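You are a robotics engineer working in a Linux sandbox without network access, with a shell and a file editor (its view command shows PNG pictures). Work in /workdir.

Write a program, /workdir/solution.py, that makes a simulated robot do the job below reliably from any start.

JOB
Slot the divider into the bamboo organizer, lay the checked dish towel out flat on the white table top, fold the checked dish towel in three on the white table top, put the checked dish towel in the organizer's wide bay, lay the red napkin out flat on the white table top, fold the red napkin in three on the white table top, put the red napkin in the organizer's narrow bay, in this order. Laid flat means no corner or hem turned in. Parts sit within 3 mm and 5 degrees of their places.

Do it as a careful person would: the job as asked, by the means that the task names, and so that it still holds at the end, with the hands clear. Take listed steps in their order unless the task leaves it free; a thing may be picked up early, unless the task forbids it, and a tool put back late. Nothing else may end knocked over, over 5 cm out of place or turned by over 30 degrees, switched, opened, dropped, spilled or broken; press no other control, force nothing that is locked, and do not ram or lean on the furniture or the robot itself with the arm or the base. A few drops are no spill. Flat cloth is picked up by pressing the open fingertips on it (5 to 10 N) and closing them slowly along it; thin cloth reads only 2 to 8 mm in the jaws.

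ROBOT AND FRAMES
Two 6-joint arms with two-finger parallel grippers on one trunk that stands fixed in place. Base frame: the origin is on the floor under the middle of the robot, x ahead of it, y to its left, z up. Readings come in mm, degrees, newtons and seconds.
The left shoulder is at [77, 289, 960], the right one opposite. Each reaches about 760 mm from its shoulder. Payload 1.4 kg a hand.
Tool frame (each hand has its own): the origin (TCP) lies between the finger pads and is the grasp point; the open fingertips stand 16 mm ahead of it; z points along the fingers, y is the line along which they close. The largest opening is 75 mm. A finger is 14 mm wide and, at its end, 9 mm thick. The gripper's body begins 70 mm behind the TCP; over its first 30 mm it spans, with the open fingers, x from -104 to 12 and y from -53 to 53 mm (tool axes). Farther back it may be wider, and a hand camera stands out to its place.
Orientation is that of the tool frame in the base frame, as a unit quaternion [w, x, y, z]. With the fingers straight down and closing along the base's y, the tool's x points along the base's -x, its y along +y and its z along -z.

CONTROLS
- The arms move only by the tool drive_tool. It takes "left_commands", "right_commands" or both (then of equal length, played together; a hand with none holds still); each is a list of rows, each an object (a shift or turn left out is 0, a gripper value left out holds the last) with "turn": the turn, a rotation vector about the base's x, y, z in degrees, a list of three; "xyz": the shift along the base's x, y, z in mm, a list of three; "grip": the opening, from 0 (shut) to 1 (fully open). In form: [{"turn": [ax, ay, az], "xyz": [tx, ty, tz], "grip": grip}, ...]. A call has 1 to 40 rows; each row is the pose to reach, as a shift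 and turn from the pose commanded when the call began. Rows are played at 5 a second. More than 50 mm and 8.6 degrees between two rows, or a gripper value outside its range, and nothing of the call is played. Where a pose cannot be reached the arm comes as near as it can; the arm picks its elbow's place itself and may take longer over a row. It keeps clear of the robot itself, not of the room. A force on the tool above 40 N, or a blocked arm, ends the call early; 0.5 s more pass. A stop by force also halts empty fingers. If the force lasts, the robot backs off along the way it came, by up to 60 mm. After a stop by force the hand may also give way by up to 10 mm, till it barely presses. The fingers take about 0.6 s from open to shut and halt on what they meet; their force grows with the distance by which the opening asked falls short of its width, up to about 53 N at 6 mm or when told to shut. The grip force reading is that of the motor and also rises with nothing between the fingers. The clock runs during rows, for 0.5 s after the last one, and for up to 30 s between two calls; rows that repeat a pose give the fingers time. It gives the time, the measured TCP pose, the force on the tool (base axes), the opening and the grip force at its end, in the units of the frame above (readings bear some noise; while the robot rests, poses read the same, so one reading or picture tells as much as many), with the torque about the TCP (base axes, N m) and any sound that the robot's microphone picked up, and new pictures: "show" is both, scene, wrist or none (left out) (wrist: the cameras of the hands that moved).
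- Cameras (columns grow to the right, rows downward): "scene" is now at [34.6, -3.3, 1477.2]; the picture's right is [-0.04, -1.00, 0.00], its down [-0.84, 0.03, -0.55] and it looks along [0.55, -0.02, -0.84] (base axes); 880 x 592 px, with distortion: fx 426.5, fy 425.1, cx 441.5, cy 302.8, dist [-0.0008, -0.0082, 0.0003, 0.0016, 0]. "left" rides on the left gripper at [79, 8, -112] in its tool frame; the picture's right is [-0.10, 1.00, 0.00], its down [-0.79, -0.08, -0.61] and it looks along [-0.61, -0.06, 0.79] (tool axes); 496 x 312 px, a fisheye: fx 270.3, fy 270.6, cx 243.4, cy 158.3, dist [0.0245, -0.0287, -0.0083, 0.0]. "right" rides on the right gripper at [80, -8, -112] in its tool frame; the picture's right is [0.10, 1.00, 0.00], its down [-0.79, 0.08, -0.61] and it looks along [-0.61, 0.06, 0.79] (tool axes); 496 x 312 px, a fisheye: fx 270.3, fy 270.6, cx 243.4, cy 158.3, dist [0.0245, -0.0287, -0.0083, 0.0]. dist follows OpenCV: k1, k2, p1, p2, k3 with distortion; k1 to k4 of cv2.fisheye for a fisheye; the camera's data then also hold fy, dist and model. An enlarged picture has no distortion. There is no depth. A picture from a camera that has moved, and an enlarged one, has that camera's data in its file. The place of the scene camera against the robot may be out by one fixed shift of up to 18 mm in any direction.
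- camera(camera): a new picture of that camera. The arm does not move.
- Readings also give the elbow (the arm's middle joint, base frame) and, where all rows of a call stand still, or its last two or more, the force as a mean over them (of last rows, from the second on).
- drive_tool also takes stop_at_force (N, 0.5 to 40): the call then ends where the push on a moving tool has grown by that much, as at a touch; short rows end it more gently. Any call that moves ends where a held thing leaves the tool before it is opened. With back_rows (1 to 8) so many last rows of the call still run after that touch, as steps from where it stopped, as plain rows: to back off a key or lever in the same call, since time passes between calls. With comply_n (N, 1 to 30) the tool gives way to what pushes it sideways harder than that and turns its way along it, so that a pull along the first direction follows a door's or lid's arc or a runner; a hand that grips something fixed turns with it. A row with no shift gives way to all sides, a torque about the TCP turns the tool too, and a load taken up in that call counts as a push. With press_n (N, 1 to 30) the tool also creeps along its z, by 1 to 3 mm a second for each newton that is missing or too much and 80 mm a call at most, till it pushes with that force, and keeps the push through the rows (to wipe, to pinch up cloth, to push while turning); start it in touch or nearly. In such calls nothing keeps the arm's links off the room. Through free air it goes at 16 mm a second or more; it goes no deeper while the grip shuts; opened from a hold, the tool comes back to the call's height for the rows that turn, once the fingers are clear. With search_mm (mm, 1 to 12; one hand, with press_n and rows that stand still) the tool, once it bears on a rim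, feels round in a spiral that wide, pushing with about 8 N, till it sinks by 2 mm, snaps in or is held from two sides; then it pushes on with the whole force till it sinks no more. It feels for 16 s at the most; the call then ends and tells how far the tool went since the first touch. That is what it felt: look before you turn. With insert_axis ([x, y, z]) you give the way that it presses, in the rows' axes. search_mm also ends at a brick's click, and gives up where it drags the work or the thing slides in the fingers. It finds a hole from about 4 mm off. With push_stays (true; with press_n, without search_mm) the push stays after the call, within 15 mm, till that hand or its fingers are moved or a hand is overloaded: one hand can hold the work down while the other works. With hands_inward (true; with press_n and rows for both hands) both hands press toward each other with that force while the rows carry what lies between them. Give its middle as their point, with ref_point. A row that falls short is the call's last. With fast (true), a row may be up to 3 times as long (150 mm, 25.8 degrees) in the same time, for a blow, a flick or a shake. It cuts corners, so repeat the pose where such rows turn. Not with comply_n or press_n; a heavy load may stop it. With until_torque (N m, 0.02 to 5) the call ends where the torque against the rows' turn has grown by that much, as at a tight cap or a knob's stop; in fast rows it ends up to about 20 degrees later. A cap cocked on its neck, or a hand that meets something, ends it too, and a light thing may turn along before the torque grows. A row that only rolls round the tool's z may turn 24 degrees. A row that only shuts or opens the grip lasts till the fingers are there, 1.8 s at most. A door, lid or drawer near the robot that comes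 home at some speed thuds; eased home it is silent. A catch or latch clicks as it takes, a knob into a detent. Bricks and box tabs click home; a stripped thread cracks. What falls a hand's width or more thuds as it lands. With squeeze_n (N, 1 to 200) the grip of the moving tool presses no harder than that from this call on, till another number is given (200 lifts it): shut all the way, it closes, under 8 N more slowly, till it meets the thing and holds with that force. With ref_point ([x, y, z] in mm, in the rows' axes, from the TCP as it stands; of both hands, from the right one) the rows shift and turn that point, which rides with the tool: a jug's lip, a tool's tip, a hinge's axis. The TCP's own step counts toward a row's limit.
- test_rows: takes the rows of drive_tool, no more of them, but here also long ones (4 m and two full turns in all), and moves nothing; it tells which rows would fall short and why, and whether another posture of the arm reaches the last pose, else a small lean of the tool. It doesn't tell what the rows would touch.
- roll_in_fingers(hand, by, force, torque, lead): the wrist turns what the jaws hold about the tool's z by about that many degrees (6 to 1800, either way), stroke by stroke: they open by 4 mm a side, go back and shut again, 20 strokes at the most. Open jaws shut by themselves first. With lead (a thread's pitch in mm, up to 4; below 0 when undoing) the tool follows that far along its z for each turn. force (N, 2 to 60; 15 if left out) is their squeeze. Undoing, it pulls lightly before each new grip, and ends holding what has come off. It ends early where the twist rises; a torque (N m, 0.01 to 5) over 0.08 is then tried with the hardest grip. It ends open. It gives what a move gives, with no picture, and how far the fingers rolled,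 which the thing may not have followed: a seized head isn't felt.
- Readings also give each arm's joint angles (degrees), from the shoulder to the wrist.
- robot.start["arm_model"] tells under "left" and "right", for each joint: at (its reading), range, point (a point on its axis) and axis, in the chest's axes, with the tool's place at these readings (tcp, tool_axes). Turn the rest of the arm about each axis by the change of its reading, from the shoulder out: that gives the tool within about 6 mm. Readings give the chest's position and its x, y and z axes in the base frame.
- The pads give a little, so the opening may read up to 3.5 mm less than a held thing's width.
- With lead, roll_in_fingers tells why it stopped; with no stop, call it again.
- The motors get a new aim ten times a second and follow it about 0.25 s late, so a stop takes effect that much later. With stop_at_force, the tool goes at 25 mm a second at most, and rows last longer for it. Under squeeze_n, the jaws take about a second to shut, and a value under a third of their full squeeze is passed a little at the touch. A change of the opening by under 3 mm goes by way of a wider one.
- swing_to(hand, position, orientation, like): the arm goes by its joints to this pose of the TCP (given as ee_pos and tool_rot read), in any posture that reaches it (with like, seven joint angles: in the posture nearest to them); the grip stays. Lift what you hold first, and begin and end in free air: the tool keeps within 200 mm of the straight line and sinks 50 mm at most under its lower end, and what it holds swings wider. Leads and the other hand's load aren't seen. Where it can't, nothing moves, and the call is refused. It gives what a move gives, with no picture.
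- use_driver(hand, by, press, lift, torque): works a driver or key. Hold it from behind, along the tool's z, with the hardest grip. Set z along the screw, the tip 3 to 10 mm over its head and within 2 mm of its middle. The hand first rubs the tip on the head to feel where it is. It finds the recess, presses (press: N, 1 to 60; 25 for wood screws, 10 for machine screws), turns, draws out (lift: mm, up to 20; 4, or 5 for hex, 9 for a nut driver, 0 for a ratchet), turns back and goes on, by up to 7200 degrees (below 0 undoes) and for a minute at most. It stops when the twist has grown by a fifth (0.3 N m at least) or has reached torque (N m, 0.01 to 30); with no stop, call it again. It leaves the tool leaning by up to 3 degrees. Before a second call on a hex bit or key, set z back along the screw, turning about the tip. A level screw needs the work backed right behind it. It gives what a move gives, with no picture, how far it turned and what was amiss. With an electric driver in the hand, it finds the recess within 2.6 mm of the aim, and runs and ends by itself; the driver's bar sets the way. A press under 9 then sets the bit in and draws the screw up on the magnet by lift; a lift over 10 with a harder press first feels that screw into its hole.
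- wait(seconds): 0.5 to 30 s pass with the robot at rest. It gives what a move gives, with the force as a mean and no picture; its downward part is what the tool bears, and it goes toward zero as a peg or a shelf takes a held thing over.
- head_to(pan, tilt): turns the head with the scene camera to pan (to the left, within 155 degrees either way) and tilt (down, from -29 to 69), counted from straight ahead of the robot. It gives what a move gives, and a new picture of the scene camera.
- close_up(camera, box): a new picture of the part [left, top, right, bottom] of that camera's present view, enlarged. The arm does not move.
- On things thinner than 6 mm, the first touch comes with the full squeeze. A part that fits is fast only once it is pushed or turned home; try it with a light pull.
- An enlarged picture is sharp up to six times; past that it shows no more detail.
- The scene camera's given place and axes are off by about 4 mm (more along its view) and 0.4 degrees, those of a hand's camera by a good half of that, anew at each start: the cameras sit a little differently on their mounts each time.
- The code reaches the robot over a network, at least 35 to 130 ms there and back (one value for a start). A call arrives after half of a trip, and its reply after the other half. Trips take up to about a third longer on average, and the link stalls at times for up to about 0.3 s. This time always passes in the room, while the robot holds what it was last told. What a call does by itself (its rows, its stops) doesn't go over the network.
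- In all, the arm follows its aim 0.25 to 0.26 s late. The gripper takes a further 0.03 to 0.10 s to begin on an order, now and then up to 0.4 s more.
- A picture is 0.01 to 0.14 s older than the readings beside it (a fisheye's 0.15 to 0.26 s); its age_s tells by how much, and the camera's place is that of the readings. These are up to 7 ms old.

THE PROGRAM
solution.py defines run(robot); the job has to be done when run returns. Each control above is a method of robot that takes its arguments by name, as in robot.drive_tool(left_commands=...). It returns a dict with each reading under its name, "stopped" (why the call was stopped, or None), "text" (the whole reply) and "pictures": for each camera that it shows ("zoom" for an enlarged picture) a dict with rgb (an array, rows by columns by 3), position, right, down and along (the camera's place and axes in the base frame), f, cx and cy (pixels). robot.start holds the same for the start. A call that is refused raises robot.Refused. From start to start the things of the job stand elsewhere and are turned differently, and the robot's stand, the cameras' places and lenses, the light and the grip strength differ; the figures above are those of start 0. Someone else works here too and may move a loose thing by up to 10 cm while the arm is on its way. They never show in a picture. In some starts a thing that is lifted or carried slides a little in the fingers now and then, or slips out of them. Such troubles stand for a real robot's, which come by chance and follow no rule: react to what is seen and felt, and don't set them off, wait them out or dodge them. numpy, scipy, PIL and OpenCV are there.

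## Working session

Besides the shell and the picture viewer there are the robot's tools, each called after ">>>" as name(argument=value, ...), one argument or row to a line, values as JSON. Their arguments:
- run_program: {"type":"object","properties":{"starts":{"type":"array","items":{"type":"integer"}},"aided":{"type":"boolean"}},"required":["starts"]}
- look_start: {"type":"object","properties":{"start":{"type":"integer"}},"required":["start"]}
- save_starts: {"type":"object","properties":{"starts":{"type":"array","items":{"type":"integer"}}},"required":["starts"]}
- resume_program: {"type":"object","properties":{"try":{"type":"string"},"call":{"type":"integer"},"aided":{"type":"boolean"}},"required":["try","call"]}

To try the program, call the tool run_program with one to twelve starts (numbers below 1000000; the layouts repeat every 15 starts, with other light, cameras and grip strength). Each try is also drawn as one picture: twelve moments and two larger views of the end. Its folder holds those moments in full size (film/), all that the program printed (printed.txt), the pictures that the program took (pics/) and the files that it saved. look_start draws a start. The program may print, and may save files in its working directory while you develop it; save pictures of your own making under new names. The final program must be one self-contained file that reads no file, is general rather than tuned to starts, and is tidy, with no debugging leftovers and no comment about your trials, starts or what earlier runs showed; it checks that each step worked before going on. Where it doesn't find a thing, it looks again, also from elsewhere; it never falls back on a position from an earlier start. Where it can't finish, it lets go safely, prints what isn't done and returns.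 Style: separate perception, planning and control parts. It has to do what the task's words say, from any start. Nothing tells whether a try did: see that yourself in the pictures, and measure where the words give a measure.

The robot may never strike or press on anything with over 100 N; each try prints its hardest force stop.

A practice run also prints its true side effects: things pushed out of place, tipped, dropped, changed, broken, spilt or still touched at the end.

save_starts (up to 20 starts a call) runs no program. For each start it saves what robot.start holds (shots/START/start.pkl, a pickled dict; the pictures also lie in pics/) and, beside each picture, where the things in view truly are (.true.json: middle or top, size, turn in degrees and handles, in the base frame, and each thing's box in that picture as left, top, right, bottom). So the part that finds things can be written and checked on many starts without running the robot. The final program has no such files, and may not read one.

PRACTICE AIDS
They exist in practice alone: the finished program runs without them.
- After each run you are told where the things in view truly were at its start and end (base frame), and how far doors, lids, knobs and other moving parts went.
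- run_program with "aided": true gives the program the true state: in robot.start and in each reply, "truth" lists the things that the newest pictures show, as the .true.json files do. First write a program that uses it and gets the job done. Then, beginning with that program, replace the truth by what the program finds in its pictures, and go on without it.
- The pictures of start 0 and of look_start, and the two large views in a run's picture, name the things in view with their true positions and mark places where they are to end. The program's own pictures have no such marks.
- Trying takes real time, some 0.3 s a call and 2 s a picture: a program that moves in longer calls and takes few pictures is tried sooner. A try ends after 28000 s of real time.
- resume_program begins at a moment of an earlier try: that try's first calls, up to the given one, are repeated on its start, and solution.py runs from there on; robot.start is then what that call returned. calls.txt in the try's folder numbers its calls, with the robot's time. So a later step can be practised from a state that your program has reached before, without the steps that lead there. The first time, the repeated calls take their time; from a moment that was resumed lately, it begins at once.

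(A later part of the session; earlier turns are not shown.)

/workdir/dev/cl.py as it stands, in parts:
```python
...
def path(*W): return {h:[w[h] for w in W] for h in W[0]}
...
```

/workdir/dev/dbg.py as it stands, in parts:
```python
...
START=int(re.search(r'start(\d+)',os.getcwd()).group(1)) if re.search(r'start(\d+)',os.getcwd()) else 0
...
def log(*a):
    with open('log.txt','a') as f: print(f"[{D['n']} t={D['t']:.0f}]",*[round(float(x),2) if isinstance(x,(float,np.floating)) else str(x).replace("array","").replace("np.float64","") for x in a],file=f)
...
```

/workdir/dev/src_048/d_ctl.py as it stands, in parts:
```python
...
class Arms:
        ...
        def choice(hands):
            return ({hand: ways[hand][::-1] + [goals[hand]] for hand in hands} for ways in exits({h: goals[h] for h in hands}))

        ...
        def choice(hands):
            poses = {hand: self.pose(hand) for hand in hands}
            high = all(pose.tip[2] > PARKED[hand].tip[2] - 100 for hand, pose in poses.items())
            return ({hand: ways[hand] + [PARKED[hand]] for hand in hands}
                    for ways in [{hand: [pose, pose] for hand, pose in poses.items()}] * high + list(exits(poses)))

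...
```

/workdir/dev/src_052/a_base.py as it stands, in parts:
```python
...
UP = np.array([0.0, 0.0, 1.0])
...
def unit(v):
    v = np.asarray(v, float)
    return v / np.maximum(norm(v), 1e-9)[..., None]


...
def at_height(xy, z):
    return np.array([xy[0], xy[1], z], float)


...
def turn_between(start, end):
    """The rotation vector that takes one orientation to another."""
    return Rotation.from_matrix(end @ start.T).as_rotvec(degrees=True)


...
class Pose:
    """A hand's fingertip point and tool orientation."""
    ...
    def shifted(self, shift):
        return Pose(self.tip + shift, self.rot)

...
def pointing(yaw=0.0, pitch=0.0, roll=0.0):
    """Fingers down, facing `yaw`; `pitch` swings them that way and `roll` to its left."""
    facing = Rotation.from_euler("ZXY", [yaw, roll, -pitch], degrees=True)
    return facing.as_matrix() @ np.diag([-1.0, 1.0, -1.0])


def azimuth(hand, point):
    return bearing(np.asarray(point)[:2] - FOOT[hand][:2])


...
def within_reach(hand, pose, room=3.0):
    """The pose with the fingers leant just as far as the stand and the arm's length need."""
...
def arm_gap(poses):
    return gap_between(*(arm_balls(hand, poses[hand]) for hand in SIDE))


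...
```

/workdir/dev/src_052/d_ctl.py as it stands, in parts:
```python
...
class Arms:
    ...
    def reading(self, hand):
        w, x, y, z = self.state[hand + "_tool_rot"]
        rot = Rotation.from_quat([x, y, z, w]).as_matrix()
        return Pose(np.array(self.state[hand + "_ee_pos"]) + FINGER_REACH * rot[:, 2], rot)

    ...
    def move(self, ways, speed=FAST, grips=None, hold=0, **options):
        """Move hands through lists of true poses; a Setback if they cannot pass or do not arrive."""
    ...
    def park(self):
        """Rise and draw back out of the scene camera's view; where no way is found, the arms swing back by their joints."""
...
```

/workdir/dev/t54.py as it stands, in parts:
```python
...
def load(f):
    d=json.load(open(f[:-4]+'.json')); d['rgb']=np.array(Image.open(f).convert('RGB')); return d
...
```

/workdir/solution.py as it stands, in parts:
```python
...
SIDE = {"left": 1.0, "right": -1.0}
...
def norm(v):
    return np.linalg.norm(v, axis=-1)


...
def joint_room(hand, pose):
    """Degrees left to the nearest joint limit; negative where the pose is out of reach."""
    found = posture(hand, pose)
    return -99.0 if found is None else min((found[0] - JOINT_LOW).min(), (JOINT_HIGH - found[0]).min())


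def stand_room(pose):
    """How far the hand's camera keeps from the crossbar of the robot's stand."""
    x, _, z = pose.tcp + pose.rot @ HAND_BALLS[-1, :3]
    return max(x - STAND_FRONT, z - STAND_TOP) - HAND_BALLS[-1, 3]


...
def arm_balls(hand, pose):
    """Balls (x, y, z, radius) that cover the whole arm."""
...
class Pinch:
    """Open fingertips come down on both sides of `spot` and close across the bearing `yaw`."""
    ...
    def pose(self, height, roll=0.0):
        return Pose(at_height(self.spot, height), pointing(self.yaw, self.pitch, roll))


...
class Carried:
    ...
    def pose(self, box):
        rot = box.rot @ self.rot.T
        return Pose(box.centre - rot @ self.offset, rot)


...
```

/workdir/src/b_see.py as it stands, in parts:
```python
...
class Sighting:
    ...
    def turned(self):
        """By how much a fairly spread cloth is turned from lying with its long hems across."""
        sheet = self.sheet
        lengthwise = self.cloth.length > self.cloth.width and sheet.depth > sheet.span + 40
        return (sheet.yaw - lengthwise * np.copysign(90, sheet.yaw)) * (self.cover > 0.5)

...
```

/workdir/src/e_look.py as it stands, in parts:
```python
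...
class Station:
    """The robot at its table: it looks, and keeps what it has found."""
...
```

```bash
cd /workdir; cat dev/lg.sh dev/mk.sh dev/fin.sh dev/y2.py dev/y9.py; ls runs | tail -15; for s in 3015 3017; do d=$(ls -d runs/055*start$s*); echo == $d; grep -n -B8 -A6 "other arm" $d/log.txt | cut -c1-220 | head -40; done
```

```text
#!/bin/bash
# lg.sh run regex [starts]
r=$1; x=$2; shift 2; cd /workdir/runs
for d in ${@:-$(ls -d ${r}_start* | sed 's/.*start//' | sort -n)}; do echo "== $d"; grep -v '^\s' ${r}_start$d/log.txt | grep -E "$x" | sed 's/(\[ *485 -322 *762\]), 0, 0, (\[740 785\])/O/; s/(\[/[/g; s/\])/]/g; s/  */ /g' | cut -c1-${W:-175}; done
#!/bin/bash
# solution.py = src parts + the given dev files
cd /workdir; cat src/[a-z]_*.py > solution.py; for f in "$@"; do cat dev/$f >> solution.py; done; python3 -m py_compile solution.py && date
#!/bin/bash
# final build: the sources without the dev lines
cd /workdir; cat src/[a-z]_*.py | grep -v '# dev$' > solution.py; python3 -m py_compile solution.py && (python3 -m pyflakes solution.py 2>/dev/null; grep -n 'log(\|D\[\|snap(\|keep(\|truth' solution.py; wc -l solution.py; date)
_run=run
@guarded
def run(robot):
    _run(robot)
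@guarded
def run(robot):
    S=restore(robot,'/workdir/runs/043_start31/s0.pkl'); flatten(S,NAPKIN)
054_start3005
054_start3006
054_start3007
054_start3008
054_start3011
055_start3012
055_start3013
055_start3014
055_start3015
055_start3016
055_start3017
055_start3018
055_start3019
055_start3020
055_start3021
== runs/055_start3015
87-[270 t=394] match left [-2. -2.] 0.98 z 1.74 off [1.1 2.2]
88-[271 t=394] match right [-7.  4.] 0.98 z -4.44 off [ 6.7 -5.1]
89-[280 t=406] look red cover 1.0 c [436.1  95.3] [243.2 243.4] yaw -0.7 slack 3.14 fold 160.39 | true
90-[280 t=406] keep flatr
91-[280 t=406] fold {'left': (([548.3, 134.5]), -1, (32.0)), 'right': (([331. , 137.2]), -1, (26.0))}
92-[285 t=415] match left [ -6. -11.] 0.96 z -0.7 off [ 4.3 26.3]
93-[286 t=415] match right [-14.   0.] 0.95 z -10.66 off [ 17.  -20.5]
94-[291 t=423] pinched {'left': 0.0, 'right': 0.0}
95:[295 t=430]    ! stopped in row 5 (right hand): the force on the tool passed its limit at 40 N (the readings are from after the stop) (hand on the other arm); the commanded pose is now th [-3.1 -4.2  2.1] [335.5 100.1
96:[295 t=430] SETBACK stopped in row 5 (right hand): the force on the tool passed its limit at 40 N (the readings are from after the stop) (hand on the other arm); the commanded pose is now the measured one
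97-[298 t=434] look red cover 0.99 c [437.8  93.3] [241.7 240.8] yaw -1.29 slack 6.64 fold 157.82 | true
98-[299 t=434] organizer [ 484.7 -322. ] 0.13 954.4
99-[301 t=434] look red cover 1.0 c [440.7  94.1] [243.4 242.5] yaw -1.31 slack 5.05 fold 159.46 | true
100-[301 t=434] keep flatr
101-[301 t=434] fold {'left': (([553.2, 131.9]), -1, (26.0)), 'right': (([335.9, 136.9]), -1, (32.0))}
102-[306 t=444] match left [ 3. -3.] 0.9 z 2.59 off [-0.4  2.6]
== runs/055_start3017
86-[260 t=403] match left [-4.  1.] 0.96 z -1.89 off [ 3.3 -2.2]
87-[261 t=403] match right [-4.  3.] 0.94 z -8.89 off [10.2  4.9]
88-[269 t=414] look red cover 0.99 c [438.9 101. ] [242.1 242.2] yaw -2.53 slack 4.17 fold 159.21 | true
89-[269 t=414] keep flatr
90-[269 t=414] fold {'left': (([550.6, 136.4]), -3, (32.0)), 'right': (([335.7, 145.9]), -3, (26.0))}
91-[274 t=424] match left [ -3. -12.] 0.95 z -1.88 off [10.3 26.9]
92-[275 t=424] match right [-11.   0.] 0.93 z -8.3 off [ 21.9 -26.4]
93-[280 t=433] pinched {'left': 0.0, 'right': 0.0}
94:[284 t=440]    ! stopped in row 4 (left hand): the force on the tool passed its limit at 40 N (the readings are from after the stop) (hand on the other arm); the commanded pose is now the [-0.8 -1.7 -1.2] [329.9  98.6
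95:[284 t=440] SETBACK stopped in row 4 (left hand): the force on the tool passed its limit at 40 N (the readings are from after the stop) (hand on the other arm); the commanded pose is now the measured one
96-[287 t=444] look red cover 0.98 c [441.6 101.8] [239.5 240.8] yaw -2.68 slack 8.4 fold 157.81 | true
97-[288 t=444] organizer [ 484.4 -321.8] 0.1 792.81
98-[290 t=444] look red cover 0.99 c [444.2 102.5] [240.9 242.4] yaw -2.71 slack 6.85 fold 159.42 | true
99-[290 t=444] edge hang True
100-[290 t=444] slide {'left': (([514. , 194.6]), ([515.5, 192.5])), 'right': (([501.4,   7.4]), ([512.4,  -0.6]))}
101-[295 t=455] match left [-5.  1.] 0.99 z -0.04 off [ 3.6 -0.7]
```

```bash
cd /workdir; d=$(ls -d runs/055*start3020*); grep -n -B5 -A3 "other arm" $d/log.txt | cut -c1-230 | head -80; ls $d | head -20
```

```text
60-[170 t=241] match left [ 2. -2.] 0.98 z -0.27 off [-3.7  2.5]
61-[171 t=241] match right [4. 0.] 0.98 z -0.78 off [-3.5 -1.1]
62-[180 t=258] look che cover 1.02 c [438.2  58.7] [266.7 382.8] yaw 0.21 slack 6.06 fold 253.42 | true
63-[180 t=258] keep flatc
64-[180 t=258] fold {'left': (([559.3, 122.9]), 0, (14.0)), 'right': (([321.6, 122. ]), 0, (14.0))}
65:[181 t=264]    ! stopped in row 16 (left hand): the arm was blocked (arm near the other arm); the commanded pose is now the measured one
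66:[181 t=264] SETBACK stopped in row 16 (left hand): the arm was blocked (arm near the other arm); the commanded pose is now the measured one
67-[184 t=268] look che cover 1.01 c [435.6  58.3] [264.9 380.2] yaw 0.25 slack 6.83 fold 250.83 | true
68-[185 t=268] organizer [ 494.1 -322.9] 0.0 1109.14
69-[187 t=268] look che cover 1.02 c [438.3  58.7] [266.6 382.8] yaw 0.2 slack 5.73 fold 253.44 | true
--
75-[198 t=291] keep flatc
76-[198 t=291] fold {'left': (([563.6, 124.4]), 0, (20.0)), 'right': (([323.7, 123.5]), 0, (14.0))}
77-[203 t=301] match left [ 2. -1.] 0.98 z 0.43 off [-2.3  0. ]
78-[204 t=301] match right [2. 1.] 0.93 z -6.11 off [-2.  -2.8]
79-[206 t=315] pinched {'left': 2.9, 'right': 2.9}
80:[207 t=317]    ! left hand out of reach, approached as far as the arm can: row 3 (row 3: the arm would meet the other arm; short by 6.0 mm and 1.0 degrees)
81:[208 t=317]    ! right hand out of reach, approached as far as the arm can: row 1 (row 1: the arm would meet the other arm; short by 13.0 mm and 1.0 degrees)
82:[209 t=318]    ! right hand out of reach, approached as far as the arm can: row 1 (row 1: the arm would meet the other arm; short by 4.0 mm and 0.0 degrees)
83:[210 t=319]    ! right hand out of reach, approached as far as the arm can: row 2 (row 2: the arm would meet the other arm; short by 11.0 mm and 1.0 degrees)
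84:[211 t=320]    ! right hand out of reach, approached as far as the arm can: row 1 (row 1: the arm would meet the other arm; short by 4.0 mm and 0.0 degrees)
85:[212 t=321]    ! right hand out of reach, approached as far as the arm can: row 1 (row 1: the arm would meet the other arm; short by 17.0 mm and 1.0 degrees)
86:[213 t=322]    ! right hand out of reach, approached as far as the arm can: row 1 (row 1: the arm would meet the other arm; short by 16.0 mm and 1.0 degrees)
87:[214 t=323]    ! right hand out of reach, approached as far as the arm can: row 1 (row 1: the arm would meet the other arm; short by 14.0 mm and 1.0 degrees)
88:[215 t=324]    ! right hand out of reach, approached as far as the arm can: row 1 (row 1: the arm would meet the other arm; short by 13.0 mm and 1.0 degrees)
89:[216 t=325]    ! left hand out of reach, approached as far as the arm can: row 3 (row 3: the arm would meet the other arm; short by 7.0 mm and 1.0 degrees)
90:[217 t=326]    ! left hand out of reach, approached as far as the arm can: row 1 (row 1: the arm would meet the other arm; short by 12.0 mm and 1.0 degrees)
91-[218 t=330] end {'left': (([565.8, -18. , 754.2]), -14, 2.9), 'right': (([325.1, -17.3, 754.5]), 28, 2.9)}
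92-[225 t=338] look che cover 0.36 c [457.6   3.6] [279.5 129.9] yaw -8.31 slack 268.63 fold 13.51 | true
93-[226 t=338] organizer [ 494.1 -322.9] -0.0 1093.24
calls.txt
d001_55_div.jpg
d002_78_hover.jpg
d003_82_press.jpg
d004_101_hover.jpg
d005_105_press.jpg
d006_123_hover.jpg
d007_128_press.jpg
d008_134_div.jpg
d009_134_div.jpg
d010_134_div.jpg
d011_137_lookc.jpg
d012_140_lookc.jpg
d013_151_lookc.jpg
d014_165_lookc.jpg
d015_180_lookc.jpg
d016_184_lookc.jpg
d017_187_lookc.jpg
d018_198_lookc.jpg
d019_219_endl.jpg
```

```bash
cd /workdir; W=200 dev/lg.sh 055 'fold \{|pinched|end \{' | grep -v "^--" | cut -c1-170; sed -n 281,297p runs/055_start3015/calls.txt | cut -c1-260
```

```text
== 3012
[129 t=176] fold {'left': ([571.7, 121.1], -1, (26.0)), 'right': ([334.5, 124.1], -1, (26.0))}
[137 t=195] pinched {'left': 2.4, 'right': 2.9}
[139 t=202] end {'left': ([570.7, -23. , 758.3], -9, 2.4), 'right': ([334. , -17.8, 757.3], 28, 2.9)}
[241 t=363] fold {'left': ([551.2, 131.2], 0, (32.0)), 'right': ([337.6, 132.9], 0, (26.0))}
[252 t=385] pinched {'left': 2.5, 'right': 2.2}
[254 t=390] end {'left': ([551.1, 49.6, 756.2], 23, 2.5), 'right': ([337.3, 51.3, 757.4], 28, 2.2)}
== 3013
[131 t=175] fold {'left': ([568.7, 122.5], -1, (26.0)), 'right': ([327.3, 125.5], -1, (20.0))}
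[142 t=197] pinched {'left': 2.9, 'right': 2.4}
[144 t=204] end {'left': ([568.9, -21. , 761.4], -11, 2.9), 'right': ([325.2, -16.8, 756.2], 28, 2.4)}
[226 t=329] fold {'left': ([555.2, 132.6], -1, (26.0)), 'right': ([338.4, 135. ], -1, (32.0))}
[237 t=356] pinched {'left': 1.8, 'right': 1.9}
[239 t=361] end {'left': ([554.6, 53. , 754.7], 14, 1.8), 'right': ([336.2, 52.8, 755.5], 28, 1.9)}
== 3014
[138 t=192] fold {'left': ([570.8, 122.7], -1, (26.0)), 'right': ([331.8, 126.9], -1, (26.0))}
[149 t=216] pinched {'left': 2.9, 'right': 2.6}
[151 t=224] end {'left': ([570.6, -21.2, 755.2], -11, 2.6), 'right': ([329. , -14. , 755.4], 28, 2.6)}
[288 t=437] fold {'left': ([556.6, 134.9], 0, (26.0)), 'right': ([339.7, 133.2], 0, (32.0))}
[299 t=465] pinched {'left': 2.3, 'right': 2.3}
[301 t=470] end {'left': ([558.7, 55.7, 756. ], 11, 2.3), 'right': ([339.9, 53.5, 754.5], 28, 2.3)}
== 3015
[140 t=185] fold {'left': ([553.4, 126.2], 0, (20.0)), 'right': ([315. , 127.5], 0, (14.0))}
[151 t=207] pinched {'left': 3.0, 'right': 0.0}
[158 t=224] pinched {'right': 2.6}
[160 t=231] end {'left': ([553.5, -17.8, 758.9], -15, 3.0), 'right': ([316.2, -14. , 756.9], 28, 2.6)}
[280 t=406] fold {'left': ([548.3, 134.5], -1, (32.0)), 'right': ([331. , 137.2], -1, (26.0))}
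[291 t=423] pinched {'left': 0.0, 'right': 0.0}
[301 t=434] fold {'left': ([553.2, 131.9], -1, (26.0)), 'right': ([335.9, 136.9], -1, (32.0))}
[312 t=457] pinched {'left': 2.2, 'right': 1.9}
[314 t=462] end {'left': ([552.2, 51.8, 754.7], 14, 2.4), 'right': ([335.7, 56.5, 757. ], 29, 1.9)}
== 3016
[125 t=167] fold {'left': ([573.6, 122.6], -1, (26.0)), 'right': ([333.1, 125.1], -1, (20.0))}
[136 t=194] pinched {'left': 2.8, 'right': 2.1}
[138 t=201] end {'left': ([574.3, -19.3, 756.2], -8, 2.8), 'right': ([332.3, -14.3, 757. ], 29, 2.1)}
[228 t=348] fold {'left': ([557.9, 135.1], 0, (26.0)), 'right': ([343.5, 134.7], 0, (32.0))}
[239 t=370] pinched {'left': 2.8, 'right': 1.4}
[241 t=375] end {'left': ([559.7, 55.4, 755.6], 14, 2.3), 'right': ([345.3, 53. , 754.7], 29, 1.4)}
== 3017
[138 t=190] fold {'left': ([567.4, 121.9], -1, (26.0)), 'right': ([328.4, 126.5], -1, (26.0))}
[149 t=223] pinched {'left': 2.6, 'right': 2.2}
[151 t=230] end {'left': ([564. , -20.6, 754.7], -11, 2.6), 'right': ([325.8, -14.6, 756. ], 29, 1.8)}
[269 t=414] fold {'left': ([550.6, 136.4], -3, (32.0)), 'right': ([335.7, 145.9], -3, (26.0))}
[280 t=433] pinched {'left': 0.0, 'right': 0.0}
[331 t=519] fold {'left': ([542.2, 135.5], 1, (14.0)), 'right': ([328. , 130.5], 1, (20.0))}
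[342 t=542] pinched {'left': 2.3, 'right': 2.0}
[344 t=548] end {'left': ([546.6, 54.3, 756.7], -5, 2.2), 'right': ([331. , 54.4, 755.7], 29, 2.0)}
== 3018
[125 t=164] fold {'left': ([574.9, 125.1], 0, (26.0)), 'right': ([336. , 125.9], 0, (20.0))}
[136 t=186] pinched {'left': 2.7, 'right': 2.1}
[138 t=193] end {'left': ([575.5, -17.5, 754.1], -8, 2.8), 'right': ([336. , -14.5, 754.2], 28, 2.1)}
[228 t=331] fold {'left': ([561.1, 137.5], 0, (26.0)), 'right': ([346.5, 138.8], 0, (32.0))}
[236 t=350] pinched {'left': 2.4, 'right': 2.2}
[238 t=355] end {'left': ([562.7, 58.8, 754.5], 14, 2.2), 'right': ([347.3, 58.1, 755.1], 29, 2.2)}
== 3019
[167 t=218] fold {'left': ([553. , 123.9], 0, (14.0)), 'right': ([318. , 122.9], 0, (14.0))}
[178 t=245] pinched {'left': 3.1, 'right': 2.3}
[180 t=252] end {'left': ([556.4, -20.9, 756.9], -24, 2.3), 'right': ([317.6, -19. , 754.8], 28, 2.3)}
[272 t=393] fold {'left': ([555.6, 136.1], 0, (32.0)), 'right': ([340.8, 137.1], 0, (26.0))}
[283 t=420] pinched {'left': 2.3, 'right': 2.2}
[285 t=425] end {'left': ([557.5, 52.8, 754.2], 22, 2.3), 'right': ([339.6, 55.1, 755.5], 29, 2.2)}
== 3020
[180 t=258] fold {'left': ([559.3, 122.9], 0, (14.0)), 'right': ([321.6, 122. ], 0, (14.0))}
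[198 t=291] fold {'left': ([563.6, 124.4], 0, (20.0)), 'right': ([323.7, 123.5], 0, (14.0))}
[206 t=315] pinched {'left': 2.9, 'right': 2.9}
[218 t=330] end {'left': ([565.8, -18. , 754.2], -14, 2.9), 'right': ([325.1, -17.3, 754.5], 28, 2.9)}
[299 t=454] fold {'left': ([557.4, 134.2], 1, (32.0)), 'right': ([343.1, 130. ], 1, (26.0))}
[307 t=473] pinched {'left': 2.3, 'right': 1.9}
[309 t=478] end {'left': ([561.3, 52.8, 756.5], 22, 2.3), 'right': ([346.5, 50.2, 754.8], 29, 1.9)}
== 3021
[132 t=182] fold {'left': ([554.1, 124.2], 0, (20.0)), 'right': ([317.9, 124.7], 0, (14.0))}
[140 t=202] pinched {'left': 3.1, 'right': 2.7}
[142 t=210] end {'left': ([559.7, -18.1, 756.6], -14, 2.5), 'right': ([316.7, -17.5, 754.4], 28, 2.7)}
[230 t=343] fold {'left': ([549.9, 135.5], -1, (32.0)), 'right': ([337.2, 139.1], -1, (26.0))}
[241 t=366] pinched {'left': 2.1, 'right': 1.6}
[243 t=372] end {'left': ([551.7, 54.4, 754.8], 22, 2.1), 'right': ([337.6, 61.7, 758.4], 30, 1.6)}
281 410.6 s drive_tool
282 412.2 s drive_tool
283 413.5 s drive_tool
284 414.9 s wait
285 414.9 s camera
286 415.0 s camera
287 416.3 s drive_tool
288 417.9 s drive_tool
289 419.2 s drive_tool
290 421.6 s drive_tool
291 423.2 s drive_tool
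292 424.5 s drive_tool
293 426.9 s drive_tool
294 428.3 s drive_tool
295 430.0 s drive_tool
296 434.3 s drive_tool
297 434.3 s camera
```

```bash
cd /workdir; for s in $(seq 3012 3021); do echo == $s; grep -A2 'fold {' runs/055_start$s/log.txt | grep -v '^--' | cut -c1-150; done; ls runs/055_start3015/pics | tail -50 | tr '\n' ' '
```

```text
== 3012
[129 t=176] fold {'left': (([571.7, 121.1]), -1, (26.0)), 'right': (([334.5, 124.1]), -1, (26.0))}
[134 t=186] match left [5. 0.] 0.98 z 1.09 off [-1.7  0.2]
[135 t=186] match right [-1.  3.] 0.95 z -4.8 off [ 2.4 -2.1]
[241 t=363] fold {'left': (([551.2, 131.2]), 0, (32.0)), 'right': (([337.6, 132.9]), 0, (26.0))}
[246 t=372] match left [ 6. -1.] 0.93 z 1.66 off [-0.6  0.4]
[247 t=372] match right [-2.  2.] 0.98 z -4.79 off [ 4.1 -0.1]
== 3013
[131 t=175] fold {'left': (([568.7, 122.5]), -1, (26.0)), 'right': (([327.3, 125.5]), -1, (20.0))}
[136 t=184] match left [-1.  3.] 0.93 z -0.25 off [ 4.1 -2. ]
[137 t=184] match right [-4.  5.] 0.91 z -6.4 off [ 3.6 -3.4]
[226 t=329] fold {'left': (([555.2, 132.6]), -1, (26.0)), 'right': (([338.4, 135. ]), -1, (32.0))}
[231 t=338] match left [-1. -3.] 0.95 z 0.04 off [4.9 0.9]
[232 t=338] match right [-1.  1.] 0.96 z -6.39 off [2.8 2. ]
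== 3014
[138 t=192] fold {'left': (([570.8, 122.7]), -1, (26.0)), 'right': (([331.8, 126.9]), -1, (26.0))}
[143 t=202] match left [-3.  4.] 0.97 z 1.23 off [ 6.6 -4.8]
[144 t=202] match right [0. 8.] 0.94 z -4.41 off [ 2.3 -6.1]
[288 t=437] fold {'left': (([556.6, 134.9]), 0, (26.0)), 'right': (([339.7, 133.2]), 0, (32.0))}
[293 t=446] match left [-2.  3.] 0.94 z 1.24 off [ 6.2 -3.5]
[294 t=446] match right [2. 2.] 0.97 z -3.81 off [1.3 1.5]
== 3015
[140 t=185] fold {'left': (([553.4, 126.2]), 0, (20.0)), 'right': (([315. , 127.5]), 0, (14.0))}
[145 t=194] match left [-1. -1.] 0.98 z 2.04 off [2.2 1.8]
[146 t=194] match right [-10.   6.] 0.94 z -8.29 off [ 9.  -7.3]
[280 t=406] fold {'left': (([548.3, 134.5]), -1, (32.0)), 'right': (([331. , 137.2]), -1, (26.0))}
[285 t=415] match left [ -6. -11.] 0.96 z -0.7 off [ 4.3 26.3]
[286 t=415] match right [-14.   0.] 0.95 z -10.66 off [ 17.  -20.5]
[301 t=434] fold {'left': (([553.2, 131.9]), -1, (26.0)), 'right': (([335.9, 136.9]), -1, (32.0))}
[306 t=444] match left [ 3. -3.] 0.9 z 2.59 off [-0.4  2.6]
[307 t=444] match right [-6.  6.] 0.94 z -8.26 off [11. -1.]
== 3016
[125 t=167] fold {'left': (([573.6, 122.6]), -1, (26.0)), 'right': (([333.1, 125.1]), -1, (20.0))}
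[130 t=176] match left [ 1. -1.] 0.98 z 0.06 off [3.  0.8]
[131 t=176] match right [3. 1.] 0.89 z -4.04 off [-4.  -1.7]
[228 t=348] fold {'left': (([557.9, 135.1]), 0, (26.0)), 'right': (([343.5, 134.7]), 0, (32.0))}
[233 t=357] match left [ 1. -3.] 0.95 z 0.29 off [2.3 1.3]
[234 t=357] match right [ 3. -4.] 0.97 z -3.83 off [-3.9  4.1]
== 3017
[138 t=190] fold {'left': (([567.4, 121.9]), -1, (26.0)), 'right': (([328.4, 126.5]), -1, (26.0))}
[143 t=200] match left [-3.  0.] 0.96 z 0.48 off [ 6.8 -0.7]
[144 t=200] match right [-7.  2.] 0.92 z -6.1 off [9.2 0.1]
[269 t=414] fold {'left': (([550.6, 136.4]), -3, (32.0)), 'right': (([335.7, 145.9]), -3, (26.0))}
[274 t=424] match left [ -3. -12.] 0.95 z -1.88 off [10.3 26.9]
[275 t=424] match right [-11.   0.] 0.93 z -8.3 off [ 21.9 -26.4]
[331 t=519] fold {'left': (([542.2, 135.5]), 1, (14.0)), 'right': (([328. , 130.5]), 1, (20.0))}
[336 t=529] match left [-5. -1.] 0.96 z 0.98 off [4.6 0.9]
[337 t=529] match right [-9. -1.] 0.98 z -6.25 off [9.6 1.7]
== 3018
[125 t=164] fold {'left': (([574.9, 125.1]), 0, (26.0)), 'right': (([336. , 125.9]), 0, (20.0))}
[130 t=173] match left [2. 2.] 0.97 z 0.45 off [ 0.4 -2.5]
[131 t=173] match right [-4.  2.] 0.95 z -4.57 off [ 4.6 -0.9]
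[228 t=331] fold {'left': (([561.1, 137.5]), 0, (26.0)), 'right': (([346.5, 138.8]), 0, (32.0))}
[233 t=341] match left [ 2. -1.] 0.94 z 0.82 off [ 1.5 -0.8]
[234 t=341] match right [-1. -1.] 0.97 z -3.85 off [2.1 2.5]
== 3019
[167 t=218] fold {'left': (([553. , 123.9]), 0, (14.0)), 'right': (([318. , 122.9]), 0, (14.0))}
[172 t=227] match left [-5.  5.] 0.95 z 0.14 off [ 4.8 -6.3]
[173 t=227] match right [9. 5.] 0.81 z -3.61 off [-9.1 -4.6]
[272 t=393] fold {'left': (([555.6, 136.1]), 0, (32.0)), 'right': (([340.8, 137.1]), 0, (26.0))}
[277 t=402] match left [-2. -1.] 0.93 z 0.88 off [ 5.5 -1.2]
[278 t=402] match right [11. -4.] 0.96 z -2.88 off [-10.2   1.7]
== 3020
[180 t=258] fold {'left': (([559.3, 122.9]), 0, (14.0)), 'right': (([321.6, 122. ]), 0, (14.0))}
[181 t=264]    ! stopped in row 16 (left hand): the arm was blocked (arm near the other arm); the commanded pose is now the measured one
[181 t=264] SETBACK stopped in row 16 (left hand): the arm was blocked (arm near the other arm); the commanded pose is now the measured one
[198 t=291] fold {'left': (([563.6, 124.4]), 0, (20.0)), 'right': (([323.7, 123.5]), 0, (14.0))}
[203 t=301] match left [ 2. -1.] 0.98 z 0.43 off [-2.3  0. ]
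[204 t=301] match right [2. 1.] 0.93 z -6.11 off [-2.  -2.8]
[299 t=454] fold {'left': (([557.4, 134.2]), 1, (32.0)), 'right': (([343.1, 130. ]), 1, (26.0))}
[304 t=464] match left [ 6. -2.] 0.94 z 1.22 off [-1.   1.4]
[305 t=464] match right [2. 1.] 0.98 z -5.39 off [-2.5  0.2]
== 3021
[132 t=182] fold {'left': (([554.1, 124.2]), 0, (20.0)), 'right': (([317.9, 124.7]), 0, (14.0))}
[137 t=192] match left [-2.  0.] 0.97 z 0.62 off [ 1.4 -0.8]
[138 t=192] match right [3. 1.] 0.89 z -5.03 off [-3.8 -0.5]
[230 t=343] fold {'left': (([549.9, 135.5]), -1, (32.0)), 'right': (([337.2, 139.1]), -1, (26.0))}
[235 t=353] match left [3. 0.] 0.95 z 1.8 off [4.  0.4]
[236 t=353] match right [ 4. -2.] 0.98 z -4.81 off [-3.3  4.1]
335_scene.json 335_scene.png 336_zoom.json 336_zoom.png 341_left.json 341_left.png 342_right.json 342_right.png 351_left.json 351_left.png 352_right.json 352_right.png 356_scene.json 356_scene.png 357_zoom.json 357_zoom.png 358_zoom.json 358_zoom.png 359_zoom.json 359_zoom.png 364_right.json 364_right.png 373_right.json 373_right.png 377_right.json 377_right.png 378_scene.json 378_scene.png 379_zoom.json 379_zoom.png 382_scene.json 382_scene.png 383_zoom.json 383_zoom.png 384_right.json 384_right.png 386_right.json 386_right.png 390_scene.json 390_scene.png 391_zoom.json 391_zoom.png 392_zoom.json 392_zoom.png 393_zoom.json 393_zoom.png 394_scene.json 394_scene.png 395_zoom.json 395_zoom.png 
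```

```bash
cd /workdir; cat dev/y11.py; cat dev/m1.py | head -60; head -30 dev/mock.py
```

```text
class Dry(Arms):
    def __init__(s,A): s.errors=A.errors; s.P={h:A.reading(h) for h in SIDE}; s.rows=[]; s.state={}
    def reading(s,h): return s.P[h]
    def play(s,rows,*a,**k):
        for p in zip(*rows.values()): s.P.update(zip(rows,p)); s.rows.append(dict(s.P))
def quad(cloth,c):
    line=np.vstack([np.linspace(c[i],c[(i+1)%len(c)],100) for i in range(len(c))]); return Sighting(cloth,None,line)
@guarded
def run(robot):
    S=Station(robot); A=S.arms; A.park(); rng=np.random.default_rng(START); N=Counter()
    S.front=295.; S.organizer=Box.standing([485,-322],740,0,ORGANIZER_SIZE)
    ERR=[pickle.load(open(f,'rb')) for f in sorted(__import__('glob').glob('/workdir/runs/04[67]*/s0.pkl'))]
    for k in range(150):
        S.rest=Box.standing([rng.uniform(608,720),rng.uniform(-60,60)],740,rng.uniform(65,115),REST_SIZE)
        for h in SIDE:
            d=ERR[rng.integers(len(ERR))]; A.errors[h].values=d['err'][h]['values'].copy(); A.errors[h].values[6:9]-=d['off']
        cloth=(TOWEL,NAPKIN,NAPKIN)[k%3]; home=S.home(cloth); mess=rng.choice([10,25,50]); kind=['slide','slide','slide','hang','fold'][k%5]
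        if kind=='fold': mess=3
        sh=Sheet(home.centre+rng.normal(0,mess,2),rng.normal(0,mess/2),cloth.width*(1-mess/200),cloth.length*(1-mess/200*rng.choice([1,5]))); c=sh.corners()+rng.normal(0,mess/2,(4,2)); c[:,0]=c[:,0].clip(295,580); c[:,1]=c[:,1].clip(-160,560); s=quad(cloth,c); sc=(740,S.obstacles)
        if kind=='fold':
            p=plan_crease_hold(s,*sc)
            if not p: continue
            w=carrying(p,s.sheet,sum(fold_arc(s.sheet.span/3),[]),740); w={h:[p[h].pose(740)]+w[h] for h in w}
        else: w=plan_slides(s,home,*sc,295,Counter()) if kind=='slide' else plan_edge_hang(s,home,*sc,295)
        if w is None: continue
        X=Dry(A)
        try:
            X.approach({h:w[h][0].shifted(UP*22) for h in w},None); a=len(X.rows); X.move(w,CARRY); X.shift({h:UP*18 for h in w}); b=len(X.rows); X.park()
        except Setback: N['dry']+=1; continue
        idx=np.unique(np.linspace(0,len(X.rows)-1,40).astype(int))
        r=robot.test_rows(**{h+'_commands':[{'xyz':(X.rows[i][h].tcp-A.reading(h).tcp).tolist(),'turn':turn_between(A.reading(h).rot,X.rows[i][h].rot).tolist()} for i in idx] for h in SIDE})
        ok='every row is in reach' in r['text']; N[kind,ok]+=1
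        if not ok:
            log(k,kind,np.searchsorted(idx,[a,b]),r['text'][:420].replace('\n',' | ')); pickle.dump(([{h:(X.rows[i][h].tip,X.rows[i][h].rot) for h in SIDE} for i in idx],r['text']),open(f'case{k}.pkl','wb'))
    log(N)
exec(open('dev/mock.py').read())
rng=np.random.default_rng(int(sys.argv[1]))
for k in range(int(sys.argv[2])):
    R,S=station(rng,[(610,18,91),(633,25,111),None][k%3]); cloth=(TOWEL,NAPKIN)[k//3%2]; home=S.home(cloth)
    sh=Sheet(home.centre+rng.normal(0,5,2),rng.normal(0,1.5),cloth.width,cloth.length); s=quad(cloth,sh.corners()); t=time.time()
    p=plan_crease_holds(s,740,S.obstacles)[0]
    try: fold_in_three(S,s); S.arms.park(); r='ok'
    except Setback as e: r=str(e)
    print(k,cloth.name[:3],S.rest.centre[:2],sh.centre,p and {h:(int(q.spot[0]),int(q.yaw),int(q.pitch)) for h,q in p.items()},r,'gap %.0f clear %.0f'%(R.gap,R.clear),len(R.bad),R.bad[:1],'%.1fs'%(time.time()-t))
import os,sys,pickle,time,glob,json
from PIL import Image
src=''.join(open(f'/workdir/src/{n}').read() for n in sorted(os.listdir('/workdir/src')) if n.endswith('.py'))
exec('\n'.join(l for l in src.split('\n') if not l.endswith('# dev')))
np.set_printoptions(precision=1,suppress=True,linewidth=220)
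class Mock:
    class Refused(Exception): pass
    def __init__(s):
        s.P={h:PARKED[h] for h in SIDE}; s.open={h:75. for h in SIDE}; s.start=s.reply(); s.bad=[]; s.gap=99; s.rows=0; s.low=None; s.clear=99; s.obs=[]
    def reply(s):
        d=dict(stopped=None,text='',time=0)
        for h,p in s.P.items():
            x,y,z,w=Rotation.from_matrix(p.rot).as_quat(); d.update({h+'_ee_pos':p.tcp,h+'_tool_rot':[w,x,y,z],h+'_wrist_force':[0,0,9],h+'_opening':s.open[h]})
        return d
    def wait(s,seconds): return s.reply()
    def drive_tool(s,left_commands=None,right_commands=None,**o):
        C={h:c for h,c in (('left',left_commands),('right',right_commands)) if c}; O=dict(s.P)
        for i in range(len(next(iter(C.values())))):
            s.rows+=1
            for h,c in C.items():
                rot=Rotation.from_rotvec(c[i]['turn'],degrees=True).as_matrix()@O[h].rot; p=Pose(O[h].tcp+c[i]['xyz']+16*rot[:,2],rot)
                if norm(p.tcp-s.P[h].tcp)>50 or norm(turn_between(p.rot,s.P[h].rot))>8.6: s.bad.append((h,'step'))
                if joint_room(h,p)<-0.5:
                    f=posture(h,p); s.bad.append((h,p.tip,None if f is None else f[0]))
                s.P[h]=p
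                if 'grip' in c[i]: s.open[h]=max(c[i]['grip']*75,1)
                q=s.true(h); s.clear=min(s.clear,clearance(q,s.open[h],s.obs))
            s.gap=min(s.gap,arm_gap({h:s.true(h) for h in SIDE}))
        if 'press_n' in o:
            for h in C: s.P[h]=s.P[h].shifted(UP*(740-s.true(h).tip[2]))
```

```bash
cd /workdir; cat > dev/t60.py <<'E'
import sys; sys.path.insert(0,'/workdir')
from solution import *
names=['up']*6+['fore']*6+['wr']*3+['tip','fing','b1','b2','b3','b4','back','mount','cam']
def cl(poses):
    a,b=(arm_balls(h,poses[h]) for h in SIDE)
    g=norm(a[:,None,:3]-b[None,:,:3])-a[:,None,3]-b[None,:,3]
    o=[];seen=set()
    for k in np.argsort(g.ravel()):
        i,j=np.unravel_index(k,g.shape); key=(names[i].rstrip('1234'),names[j].rstrip('1234'))
        if key not in seen: seen.add(key); o.append(f'{names[i]}-{names[j]} {g[i,j]:.0f}')
        if len(o)==2: break
    return ', '.join(o)
for tag,(l,r) in dict(napkin=((550,135),(335,137)),towel=((560,123),(322,123))).items():
    print(tag)
    for pl in (2,8,14,20,26,32):
        row=[]
        for pr in (14,20,26,32,38):
            P={'left':Pinch(np.array(l,float),0,pl).pose(750),'right':Pinch(np.array(r,float),0,pr).pose(750)}
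            row.append(f"{cl(P):34s}")
        print(pl,round(joint_room('left',P['left'])),*row)
    print([ (pr,round(joint_room('right',Pinch(np.array(r,float),0,pr).pose(740))),round(stand_room(Pinch(np.array(r,float),0,pr).pose(740)))) for pr in (14,20,26,32,38)])
E
python3 dev/t60.py
```

```text
napkin
2 -99 fore-b4 28, fore-back 63           fore-b4 40, fore-back 78           fore-b4 52, fore-back 94           fore-b4 65, fore-back 109          fore-b4 77, fore-fing 120         
8 8 up-fore -2, fore-fore 11           up-fore 2, up-wr 10                up-wr 5, up-fore 11                up-wr 4, up-fore 22                up-wr 2, up-fore 29               
14 28 cam-b4 5, up-fore 23               cam-b4 17, up-fore 24              cam-b4 29, up-fore 30              up-fore 35, up-wr 41               up-wr 38, up-fore 41              
20 42 cam-b4 -2, fore-fore 25            cam-b4 10, fore-fore 40            cam-b4 23, up-fore 47              cam-b4 35, up-fore 48              cam-b4 47, up-fore 54             
26 53 cam-b4 -2, fore-fore 15            cam-b4 9, fore-fore 34             cam-b4 21, cam-fing 50             cam-b4 32, cam-fing 55             cam-b4 44, cam-fing 60            
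32 62 fore-fore 3, cam-b4 3              cam-b4 13, fore-fore 20            cam-b4 23, cam-fing 39             cam-b4 34, cam-fing 44             cam-b4 44, cam-fing 49            
[(14, 24, 30), (20, 33, 19), (26, 39, 10), (32, 45, 3), (38, 50, -4)]
towel
2 -99 fore-b4 51, fore-back 86           fore-b4 63, fore-back 101          fore-b4 75, fore-back 116          fore-b4 88, fore-back 131          fore-b4 101, fore-fing 140        
8 -99 fore-b4 38, fore-back 75           fore-b4 50, fore-back 90           fore-b4 62, fore-back 105          fore-b4 75, fore-fing 119          fore-b4 88, fore-fing 124         
14 19 up-fore 16, cam-b3 27              up-fore 21, up-wr 34               up-fore 29, up-wr 30               up-wr 24, up-fore 37               up-wr 24, up-fore 45              
20 35 cam-b3 19, fore-fore 34            cam-b4 32, up-fore 39              cam-b3 44, up-fore 45              up-fore 48, up-wr 51               up-wr 48, up-fore 55              
26 47 cam-b3 16, fore-fore 32            cam-b3 28, fore-fore 46            cam-b3 41, up-fore 56              cam-b3 53, up-fore 59              up-wr 62, cam-b3 65               
32 57 cam-b3 18, fore-fore 18            cam-b4 30, fore-fore 37            cam-b3 41, fore-fore 56            cam-b4 52, cam-fing 66             cam-b4 64, cam-fing 71            
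[(14, 35, 17), (20, 42, 6), (26, 48, -3), (32, 53, -10), (38, 54, -17)]
```

```bash
cd /workdir; cat > dev/y14.py <<'E'
@guarded
def run(robot):
    S=Station(robot); A=S.arms; A.park(); rng=np.random.default_rng(START); out=[]; t0=time.time()
    def pair():
        k=rng.random()
        if k<0.65:
            y=rng.uniform(-30,145); z=740+rng.choice([5,rng.uniform(0,130)]); xn=rng.uniform(315,350); xf=xn+rng.uniform(210,245); sk=rng.choice([0,0,15])
            P={'left':Pinch(np.array([xf,y]),rng.normal(0,2+sk),rng.uniform(12,34)).pose(z),'right':Pinch(np.array([xn,y]),rng.normal(0,2+sk),rng.uniform(12,34)).pose(z)}
            f=(145-y)/175
            return {'left':P['left'].turned([1,0,0],rng.uniform(-25,28)*f+rng.uniform(-20,0)*(z>800)),'right':P['right'].turned([1,0,0],rng.uniform(15,28)*f+rng.uniform(0,20)*(z>800))}
        P={}
        for h in SIDE:
            p=np.array([rng.uniform(310,580),rng.uniform(-100,260)]); P[h]=within_reach(h,Pose(at_height(p,740+rng.choice([0,rng.uniform(0,100)])),pointing(azimuth(h,p)+rng.choice([0,0,45,-45]),12)).turned([1,0,0],-SIDE[h]*rng.uniform(0,15)),12)
        return P
    while len(out)<170 and time.time()-t0<420:
        P=pair()
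        if not 0<arm_gap(P)<45: continue
        d=unit(rng.normal(0,1,3)*[1,1,.3]+[0.7,0.7,0]); at=lambda s:{h:P[h].shifted(SIDE[h]*d*s) for h in SIDE}
        ss=np.arange(40,-41,-1.); g=np.array([arm_gap(at(s)) for s in ss]); ok=np.array([min(min(joint_room(h,q),stand_room(q)+3) for h,q in at(s).items())>3 for s in ss])
        a=np.nonzero((g>48)&ok)[0]; 
        if not len(a): continue
        a=a[-1]; b=a
        while b<80 and ok[b+1] and g[b]>-15: b+=1
        if g[b]>5: continue
        rows=[at(s) for s in np.linspace(ss[a],ss[b],38)]
        rows=[{h:rows[0][h].shifted([0,SIDE[h]*60,40]) for h in SIDE}]+rows
        r=robot.test_rows(**{h+'_commands':[{'xyz':(R[h].tcp-A.reading(h).tcp).tolist(),'turn':turn_between(A.reading(h).rot,R[h].rot).tolist()} for R in rows] for h in SIDE})
        out.append(([{h:(R[h].tip,R[h].rot) for h in SIDE} for R in rows],r['text']))
        if len(out)<4: log(r['text'][:600])
    pickle.dump(out,open('meet.pkl','wb')); log(len(out))
E
dev/mk.sh dbg.py y14.py
```

```text
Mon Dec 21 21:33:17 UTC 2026
```

>>> run_program(
  starts=[1,2],
  aided=true,
)

```text
start 1: the program ran to its end; ended at 45 s after 171 calls; force stops 0; side effects: none; picture: runs/056_start1/film.png
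truly, at the start (base frame, mm): bamboo divider middle [677.0, 41.0, 772.0], turned -92.0 degrees; checked dish towel middle [470.0, 49.0, 759.0]; white table top top [635.0, -22.0, 740.0], turned 90.0 degrees; organizer's wide bay top [485.0, -261.0, 744.0], turned 0.0 degrees; red napkin middle [466.0, 353.0, 762.0]; organizer's narrow bay top [485.0, -407.0, 744.0], turned 0.0 degrees; bamboo organizer middle [485.0, -322.0, 762.0], turned 0.0 degrees
truly, at the end (base frame, mm): bamboo divider middle [677.0, 41.0, 772.0], turned -92.0 degrees; checked dish towel middle [470.0, 49.0, 759.0]; white table top top [635.0, -22.0, 740.0], turned 90.0 degrees; organizer's wide bay top [485.0, -261.0, 744.0], turned 0.0 degrees; red napkin middle [466.0, 353.0, 762.0]; organizer's narrow bay top [485.0, -407.0, 744.0], turned 0.0 degrees; bamboo organizer middle [485.0, -322.0, 762.0], turned 0.0 degrees

start 2: the program ran to its end; ended at 46 s after 171 calls; force stops 0; side effects: none; picture: runs/056_start2/film.png
truly, at the start (base frame, mm): bamboo divider middle [674.0, 7.0, 772.0], turned -107.0 degrees; checked dish towel middle [470.0, 49.0, 759.0]; white table top top [635.0, -22.0, 740.0], turned 90.0 degrees; organizer's wide bay top [485.0, -261.0, 744.0], turned 0.0 degrees; red napkin middle [466.0, 353.0, 762.0]; organizer's narrow bay top [485.0, -407.0, 744.0], turned 0.0 degrees; bamboo organizer middle [485.0, -322.0, 762.0], turned 0.0 degrees; slotted rest middle [674.0, 7.0, 751.0], turned -107.0 degrees
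truly, at the end (base frame, mm): bamboo divider middle [674.0, 7.0, 772.0], turned -107.0 degrees; checked dish towel middle [470.0, 49.0, 759.0]; white table top top [635.0, -22.0, 740.0], turned 90.0 degrees; organizer's wide bay top [485.0, -261.0, 744.0], turned 0.0 degrees; red napkin middle [466.0, 353.0, 762.0]; organizer's narrow bay top [485.0, -407.0, 744.0], turned 0.0 degrees; bamboo organizer middle [485.0, -322.0, 762.0], turned 0.0 degrees
```

```bash
cd /workdir; cut -c1-700 runs/056_start1/log.txt | head -20; cat > dev/t61.py <<'E'
import sys; sys.path.insert(0,'/workdir')
from solution import *
import pickle
names=['up']*6+['fore']*6+['wr']*3+['tip','fing','b1','b2','b3','b4','back','mount','cam']
data=[]
for s in (1,2):
    for rows,text in pickle.load(open(f'runs/056_start{s}/meet.pkl','rb')):
        rows=[{h:Pose(*v) for h,v in R.items()} for R in rows]
        m=[int(x) for x in re.findall(r'row (\d+)[^\n]*?meet the other arm',text)]
        m2=[int(x) for x in re.findall(r'rows? (\d+)',text)]
        data.append((rows,min(m2) if m else None,text))
def cl(poses):
    a,b=(arm_balls(h,poses[h]) for h in SIDE)
    g=norm(a[:,None,:3]-b[None,:,:3])-a[:,None,3]-b[None,:,3]
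    i,j=np.unravel_index(np.argmin(g),g.shape); return names[i].rstrip('1234')+'-'+names[j].rstrip('1234'),g[i,j]
if __name__=='__main__':
    from collections import defaultdict
    R=defaultdict(list)
    for rows,k,t in data:
        if k is None: n,g=cl(rows[-1]); R[n+' none'].append(g)
        else: n,g=cl(rows[k-1]); R[n].append(g)
    for n in sorted(R): print(n,len(R[n]),np.percentile(R[n],[0,10,50,90,100]).round())
E
python3 dev/t61.py
```

```text
[1 t=2] every row is in reach
[1 t=2] every row is in reach
[1 t=2] every row is in reach
[1 t=2] 170
[1 t=2] end real 89.96
b-b none 26 [-17. -16. -14.  -3.   3.]
b-wr none 4 [-17. -17. -10.  -1.   1.]
back-b none 1 [-16. -16. -16. -16. -16.]
cam-b none 194 [-17. -16. -15.  -3.   5.]
cam-back none 2 [-16. -16. -15. -14. -14.]
cam-fing none 18 [-17. -16. -13.  -3.   3.]
cam-wr none 2 [-15. -15. -15. -15. -15.]
fing-b none 2 [-16. -15. -11.  -7.  -6.]
fore-fore none 21 [-17. -16. -13.  -7.  -1.]
fore-wr none 51 [-17. -16. -15.  -2.   5.]
mount-wr none 1 [-16. -16. -16. -16. -16.]
up-fore none 8 [-16. -16. -14.   3.   3.]
up-wr none 7 [-15. -15. -12.  -0.   3.]
wr-b none 2 [-17. -17. -16. -15. -15.]
wr-fore none 1 [-15. -15. -15. -15. -15.]
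```

```bash
cd /workdir; cat > dev/y14.py <<'E'
@guarded
def run(robot):
    S=Station(robot); A=S.arms; A.park(); rng=np.random.default_rng(START); out=[]; t0=time.time()
    def fold():
        y=rng.uniform(-30,145); z=rng.uniform(810,880); xn=rng.uniform(315,350); f=(145-y)/175
        R=Pinch(np.array([xn,y]),rng.normal(0,8),rng.uniform(12,30)).pose(z).turned([1,0,0],rng.uniform(15,28)*f+rng.uniform(0,12))
        return R,lambda:Pinch(np.array([xn+rng.uniform(210,245),y]),rng.normal(0,8),rng.uniform(12,34)).pose(z).turned([1,0,0],rng.uniform(-25,28)*f+rng.uniform(-12,0))
    def slide():
        def one(h):
            p=np.array([rng.uniform(310,580),rng.uniform(-100,260)]); return within_reach(h,Pose(at_height(p,815),pointing(azimuth(h,p)+rng.choice([0,0,45,-45]),12)).turned([1,0,0],-SIDE[h]*rng.uniform(0,15)),12)
        return one('right'),lambda:one('left')
    while len(out)<200 and time.time()-t0<500:
        R,gen=(fold if rng.random()<.7 else slide)()
        if joint_room('right',R)<6 or stand_room(R)<8: continue
        try: A.move({'right':[R.shifted(UP*50),R]},hold=2)
        except Setback: A.park(); continue
        R=A.reading('right'); n=0
        for _ in range(60):
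            L=gen()
            if not 0<arm_gap({'left':L,'right':R})<45: continue
            d=unit(rng.normal(0,1,3)*[1,1,.3]+[0.7,0.7,0]); at=lambda s:{'left':L.shifted(d*s),'right':R}
            ss=np.arange(80,-81,-2.); g=np.array([arm_gap(at(s)) for s in ss]); ok=np.array([joint_room('left',at(s)['left'])>3 for s in ss])
            a=np.nonzero((g>48)&ok)[0]
            if not len(a): continue
            a=a[-1]; b=a
            while b<80 and ok[b+1] and g[b]>-25: b+=1
            if g[b]>5: continue
            rows=[at(s) for s in np.linspace(ss[a],ss[b],38)]
            rows=[{**rows[0],'left':rows[0]['left'].shifted([0,60,40])}]+rows; h='left'
            r=robot.test_rows(left_commands=[{'xyz':(Q[h].tcp-A.reading(h).tcp).tolist(),'turn':turn_between(A.reading(h).rot,Q[h].rot).tolist()} for Q in rows])
            out.append(([{h:(Q[h].tip,Q[h].rot) for h in SIDE} for Q in rows],r['text'])); n+=1
            if len(out)<4: log(r['text'][:600])
            if n==6: break
    pickle.dump(out,open('meet.pkl','wb')); log(len(out))
E
dev/mk.sh dbg.py y14.py
```

```text
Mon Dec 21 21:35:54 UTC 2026
```

>>> run_program(
  starts=[1,2],
  aided=true,
)

```text
start 1: the program ran to its end; ended at 164 s after 248 calls; force stops 0; side effects: none; picture: runs/057_start1/film.png
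truly, at the start (base frame, mm): bamboo divider middle [677.0, 41.0, 772.0], turned -92.0 degrees; checked dish towel middle [470.0, 49.0, 759.0]; white table top top [635.0, -22.0, 740.0], turned 90.0 degrees; organizer's wide bay top [485.0, -261.0, 744.0], turned 0.0 degrees; red napkin middle [466.0, 353.0, 762.0]; organizer's narrow bay top [485.0, -407.0, 744.0], turned 0.0 degrees; bamboo organizer middle [485.0, -322.0, 762.0], turned 0.0 degrees
truly, at the end (base frame, mm): bamboo divider middle [677.0, 41.0, 772.0], turned -92.0 degrees; checked dish towel middle [470.0, 49.0, 759.0]; white table top top [635.0, -22.0, 740.0], turned 90.0 degrees; organizer's wide bay top [485.0, -261.0, 744.0], turned 0.0 degrees; red napkin middle [466.0, 353.0, 762.0]; organizer's narrow bay top [485.0, -407.0, 744.0], turned 0.0 degrees; slotted rest middle [677.0, 41.0, 751.0], turned -92.0 degrees; bamboo organizer middle [485.0, -322.0, 762.0], turned 0.0 degrees

start 2: the program ran to its end; ended at 153 s after 248 calls; force stops 0; side effects: none; picture: runs/057_start2/film.png
truly, at the start (base frame, mm): bamboo divider middle [674.0, 7.0, 772.0], turned -107.0 degrees; checked dish towel middle [470.0, 49.0, 759.0]; white table top top [635.0, -22.0, 740.0], turned 90.0 degrees; organizer's wide bay top [485.0, -261.0, 744.0], turned 0.0 degrees; red napkin middle [466.0, 353.0, 762.0]; organizer's narrow bay top [485.0, -407.0, 744.0], turned 0.0 degrees; bamboo organizer middle [485.0, -322.0, 762.0], turned 0.0 degrees; slotted rest middle [674.0, 7.0, 751.0], turned -107.0 degrees
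truly, at the end (base frame, mm): bamboo divider middle [674.0, 7.0, 772.0], turned -107.0 degrees; checked dish towel middle [470.0, 49.0, 759.0]; white table top top [635.0, -22.0, 740.0], turned 90.0 degrees; organizer's wide bay top [485.0, -261.0, 744.0], turned 0.0 degrees; red napkin middle [466.0, 353.0, 762.0]; organizer's narrow bay top [485.0, -407.0, 744.0], turned 0.0 degrees; slotted rest middle [674.0, 7.0, 751.0], turned -107.0 degrees; bamboo organizer middle [485.0, -322.0, 762.0], turned 0.0 degrees
```

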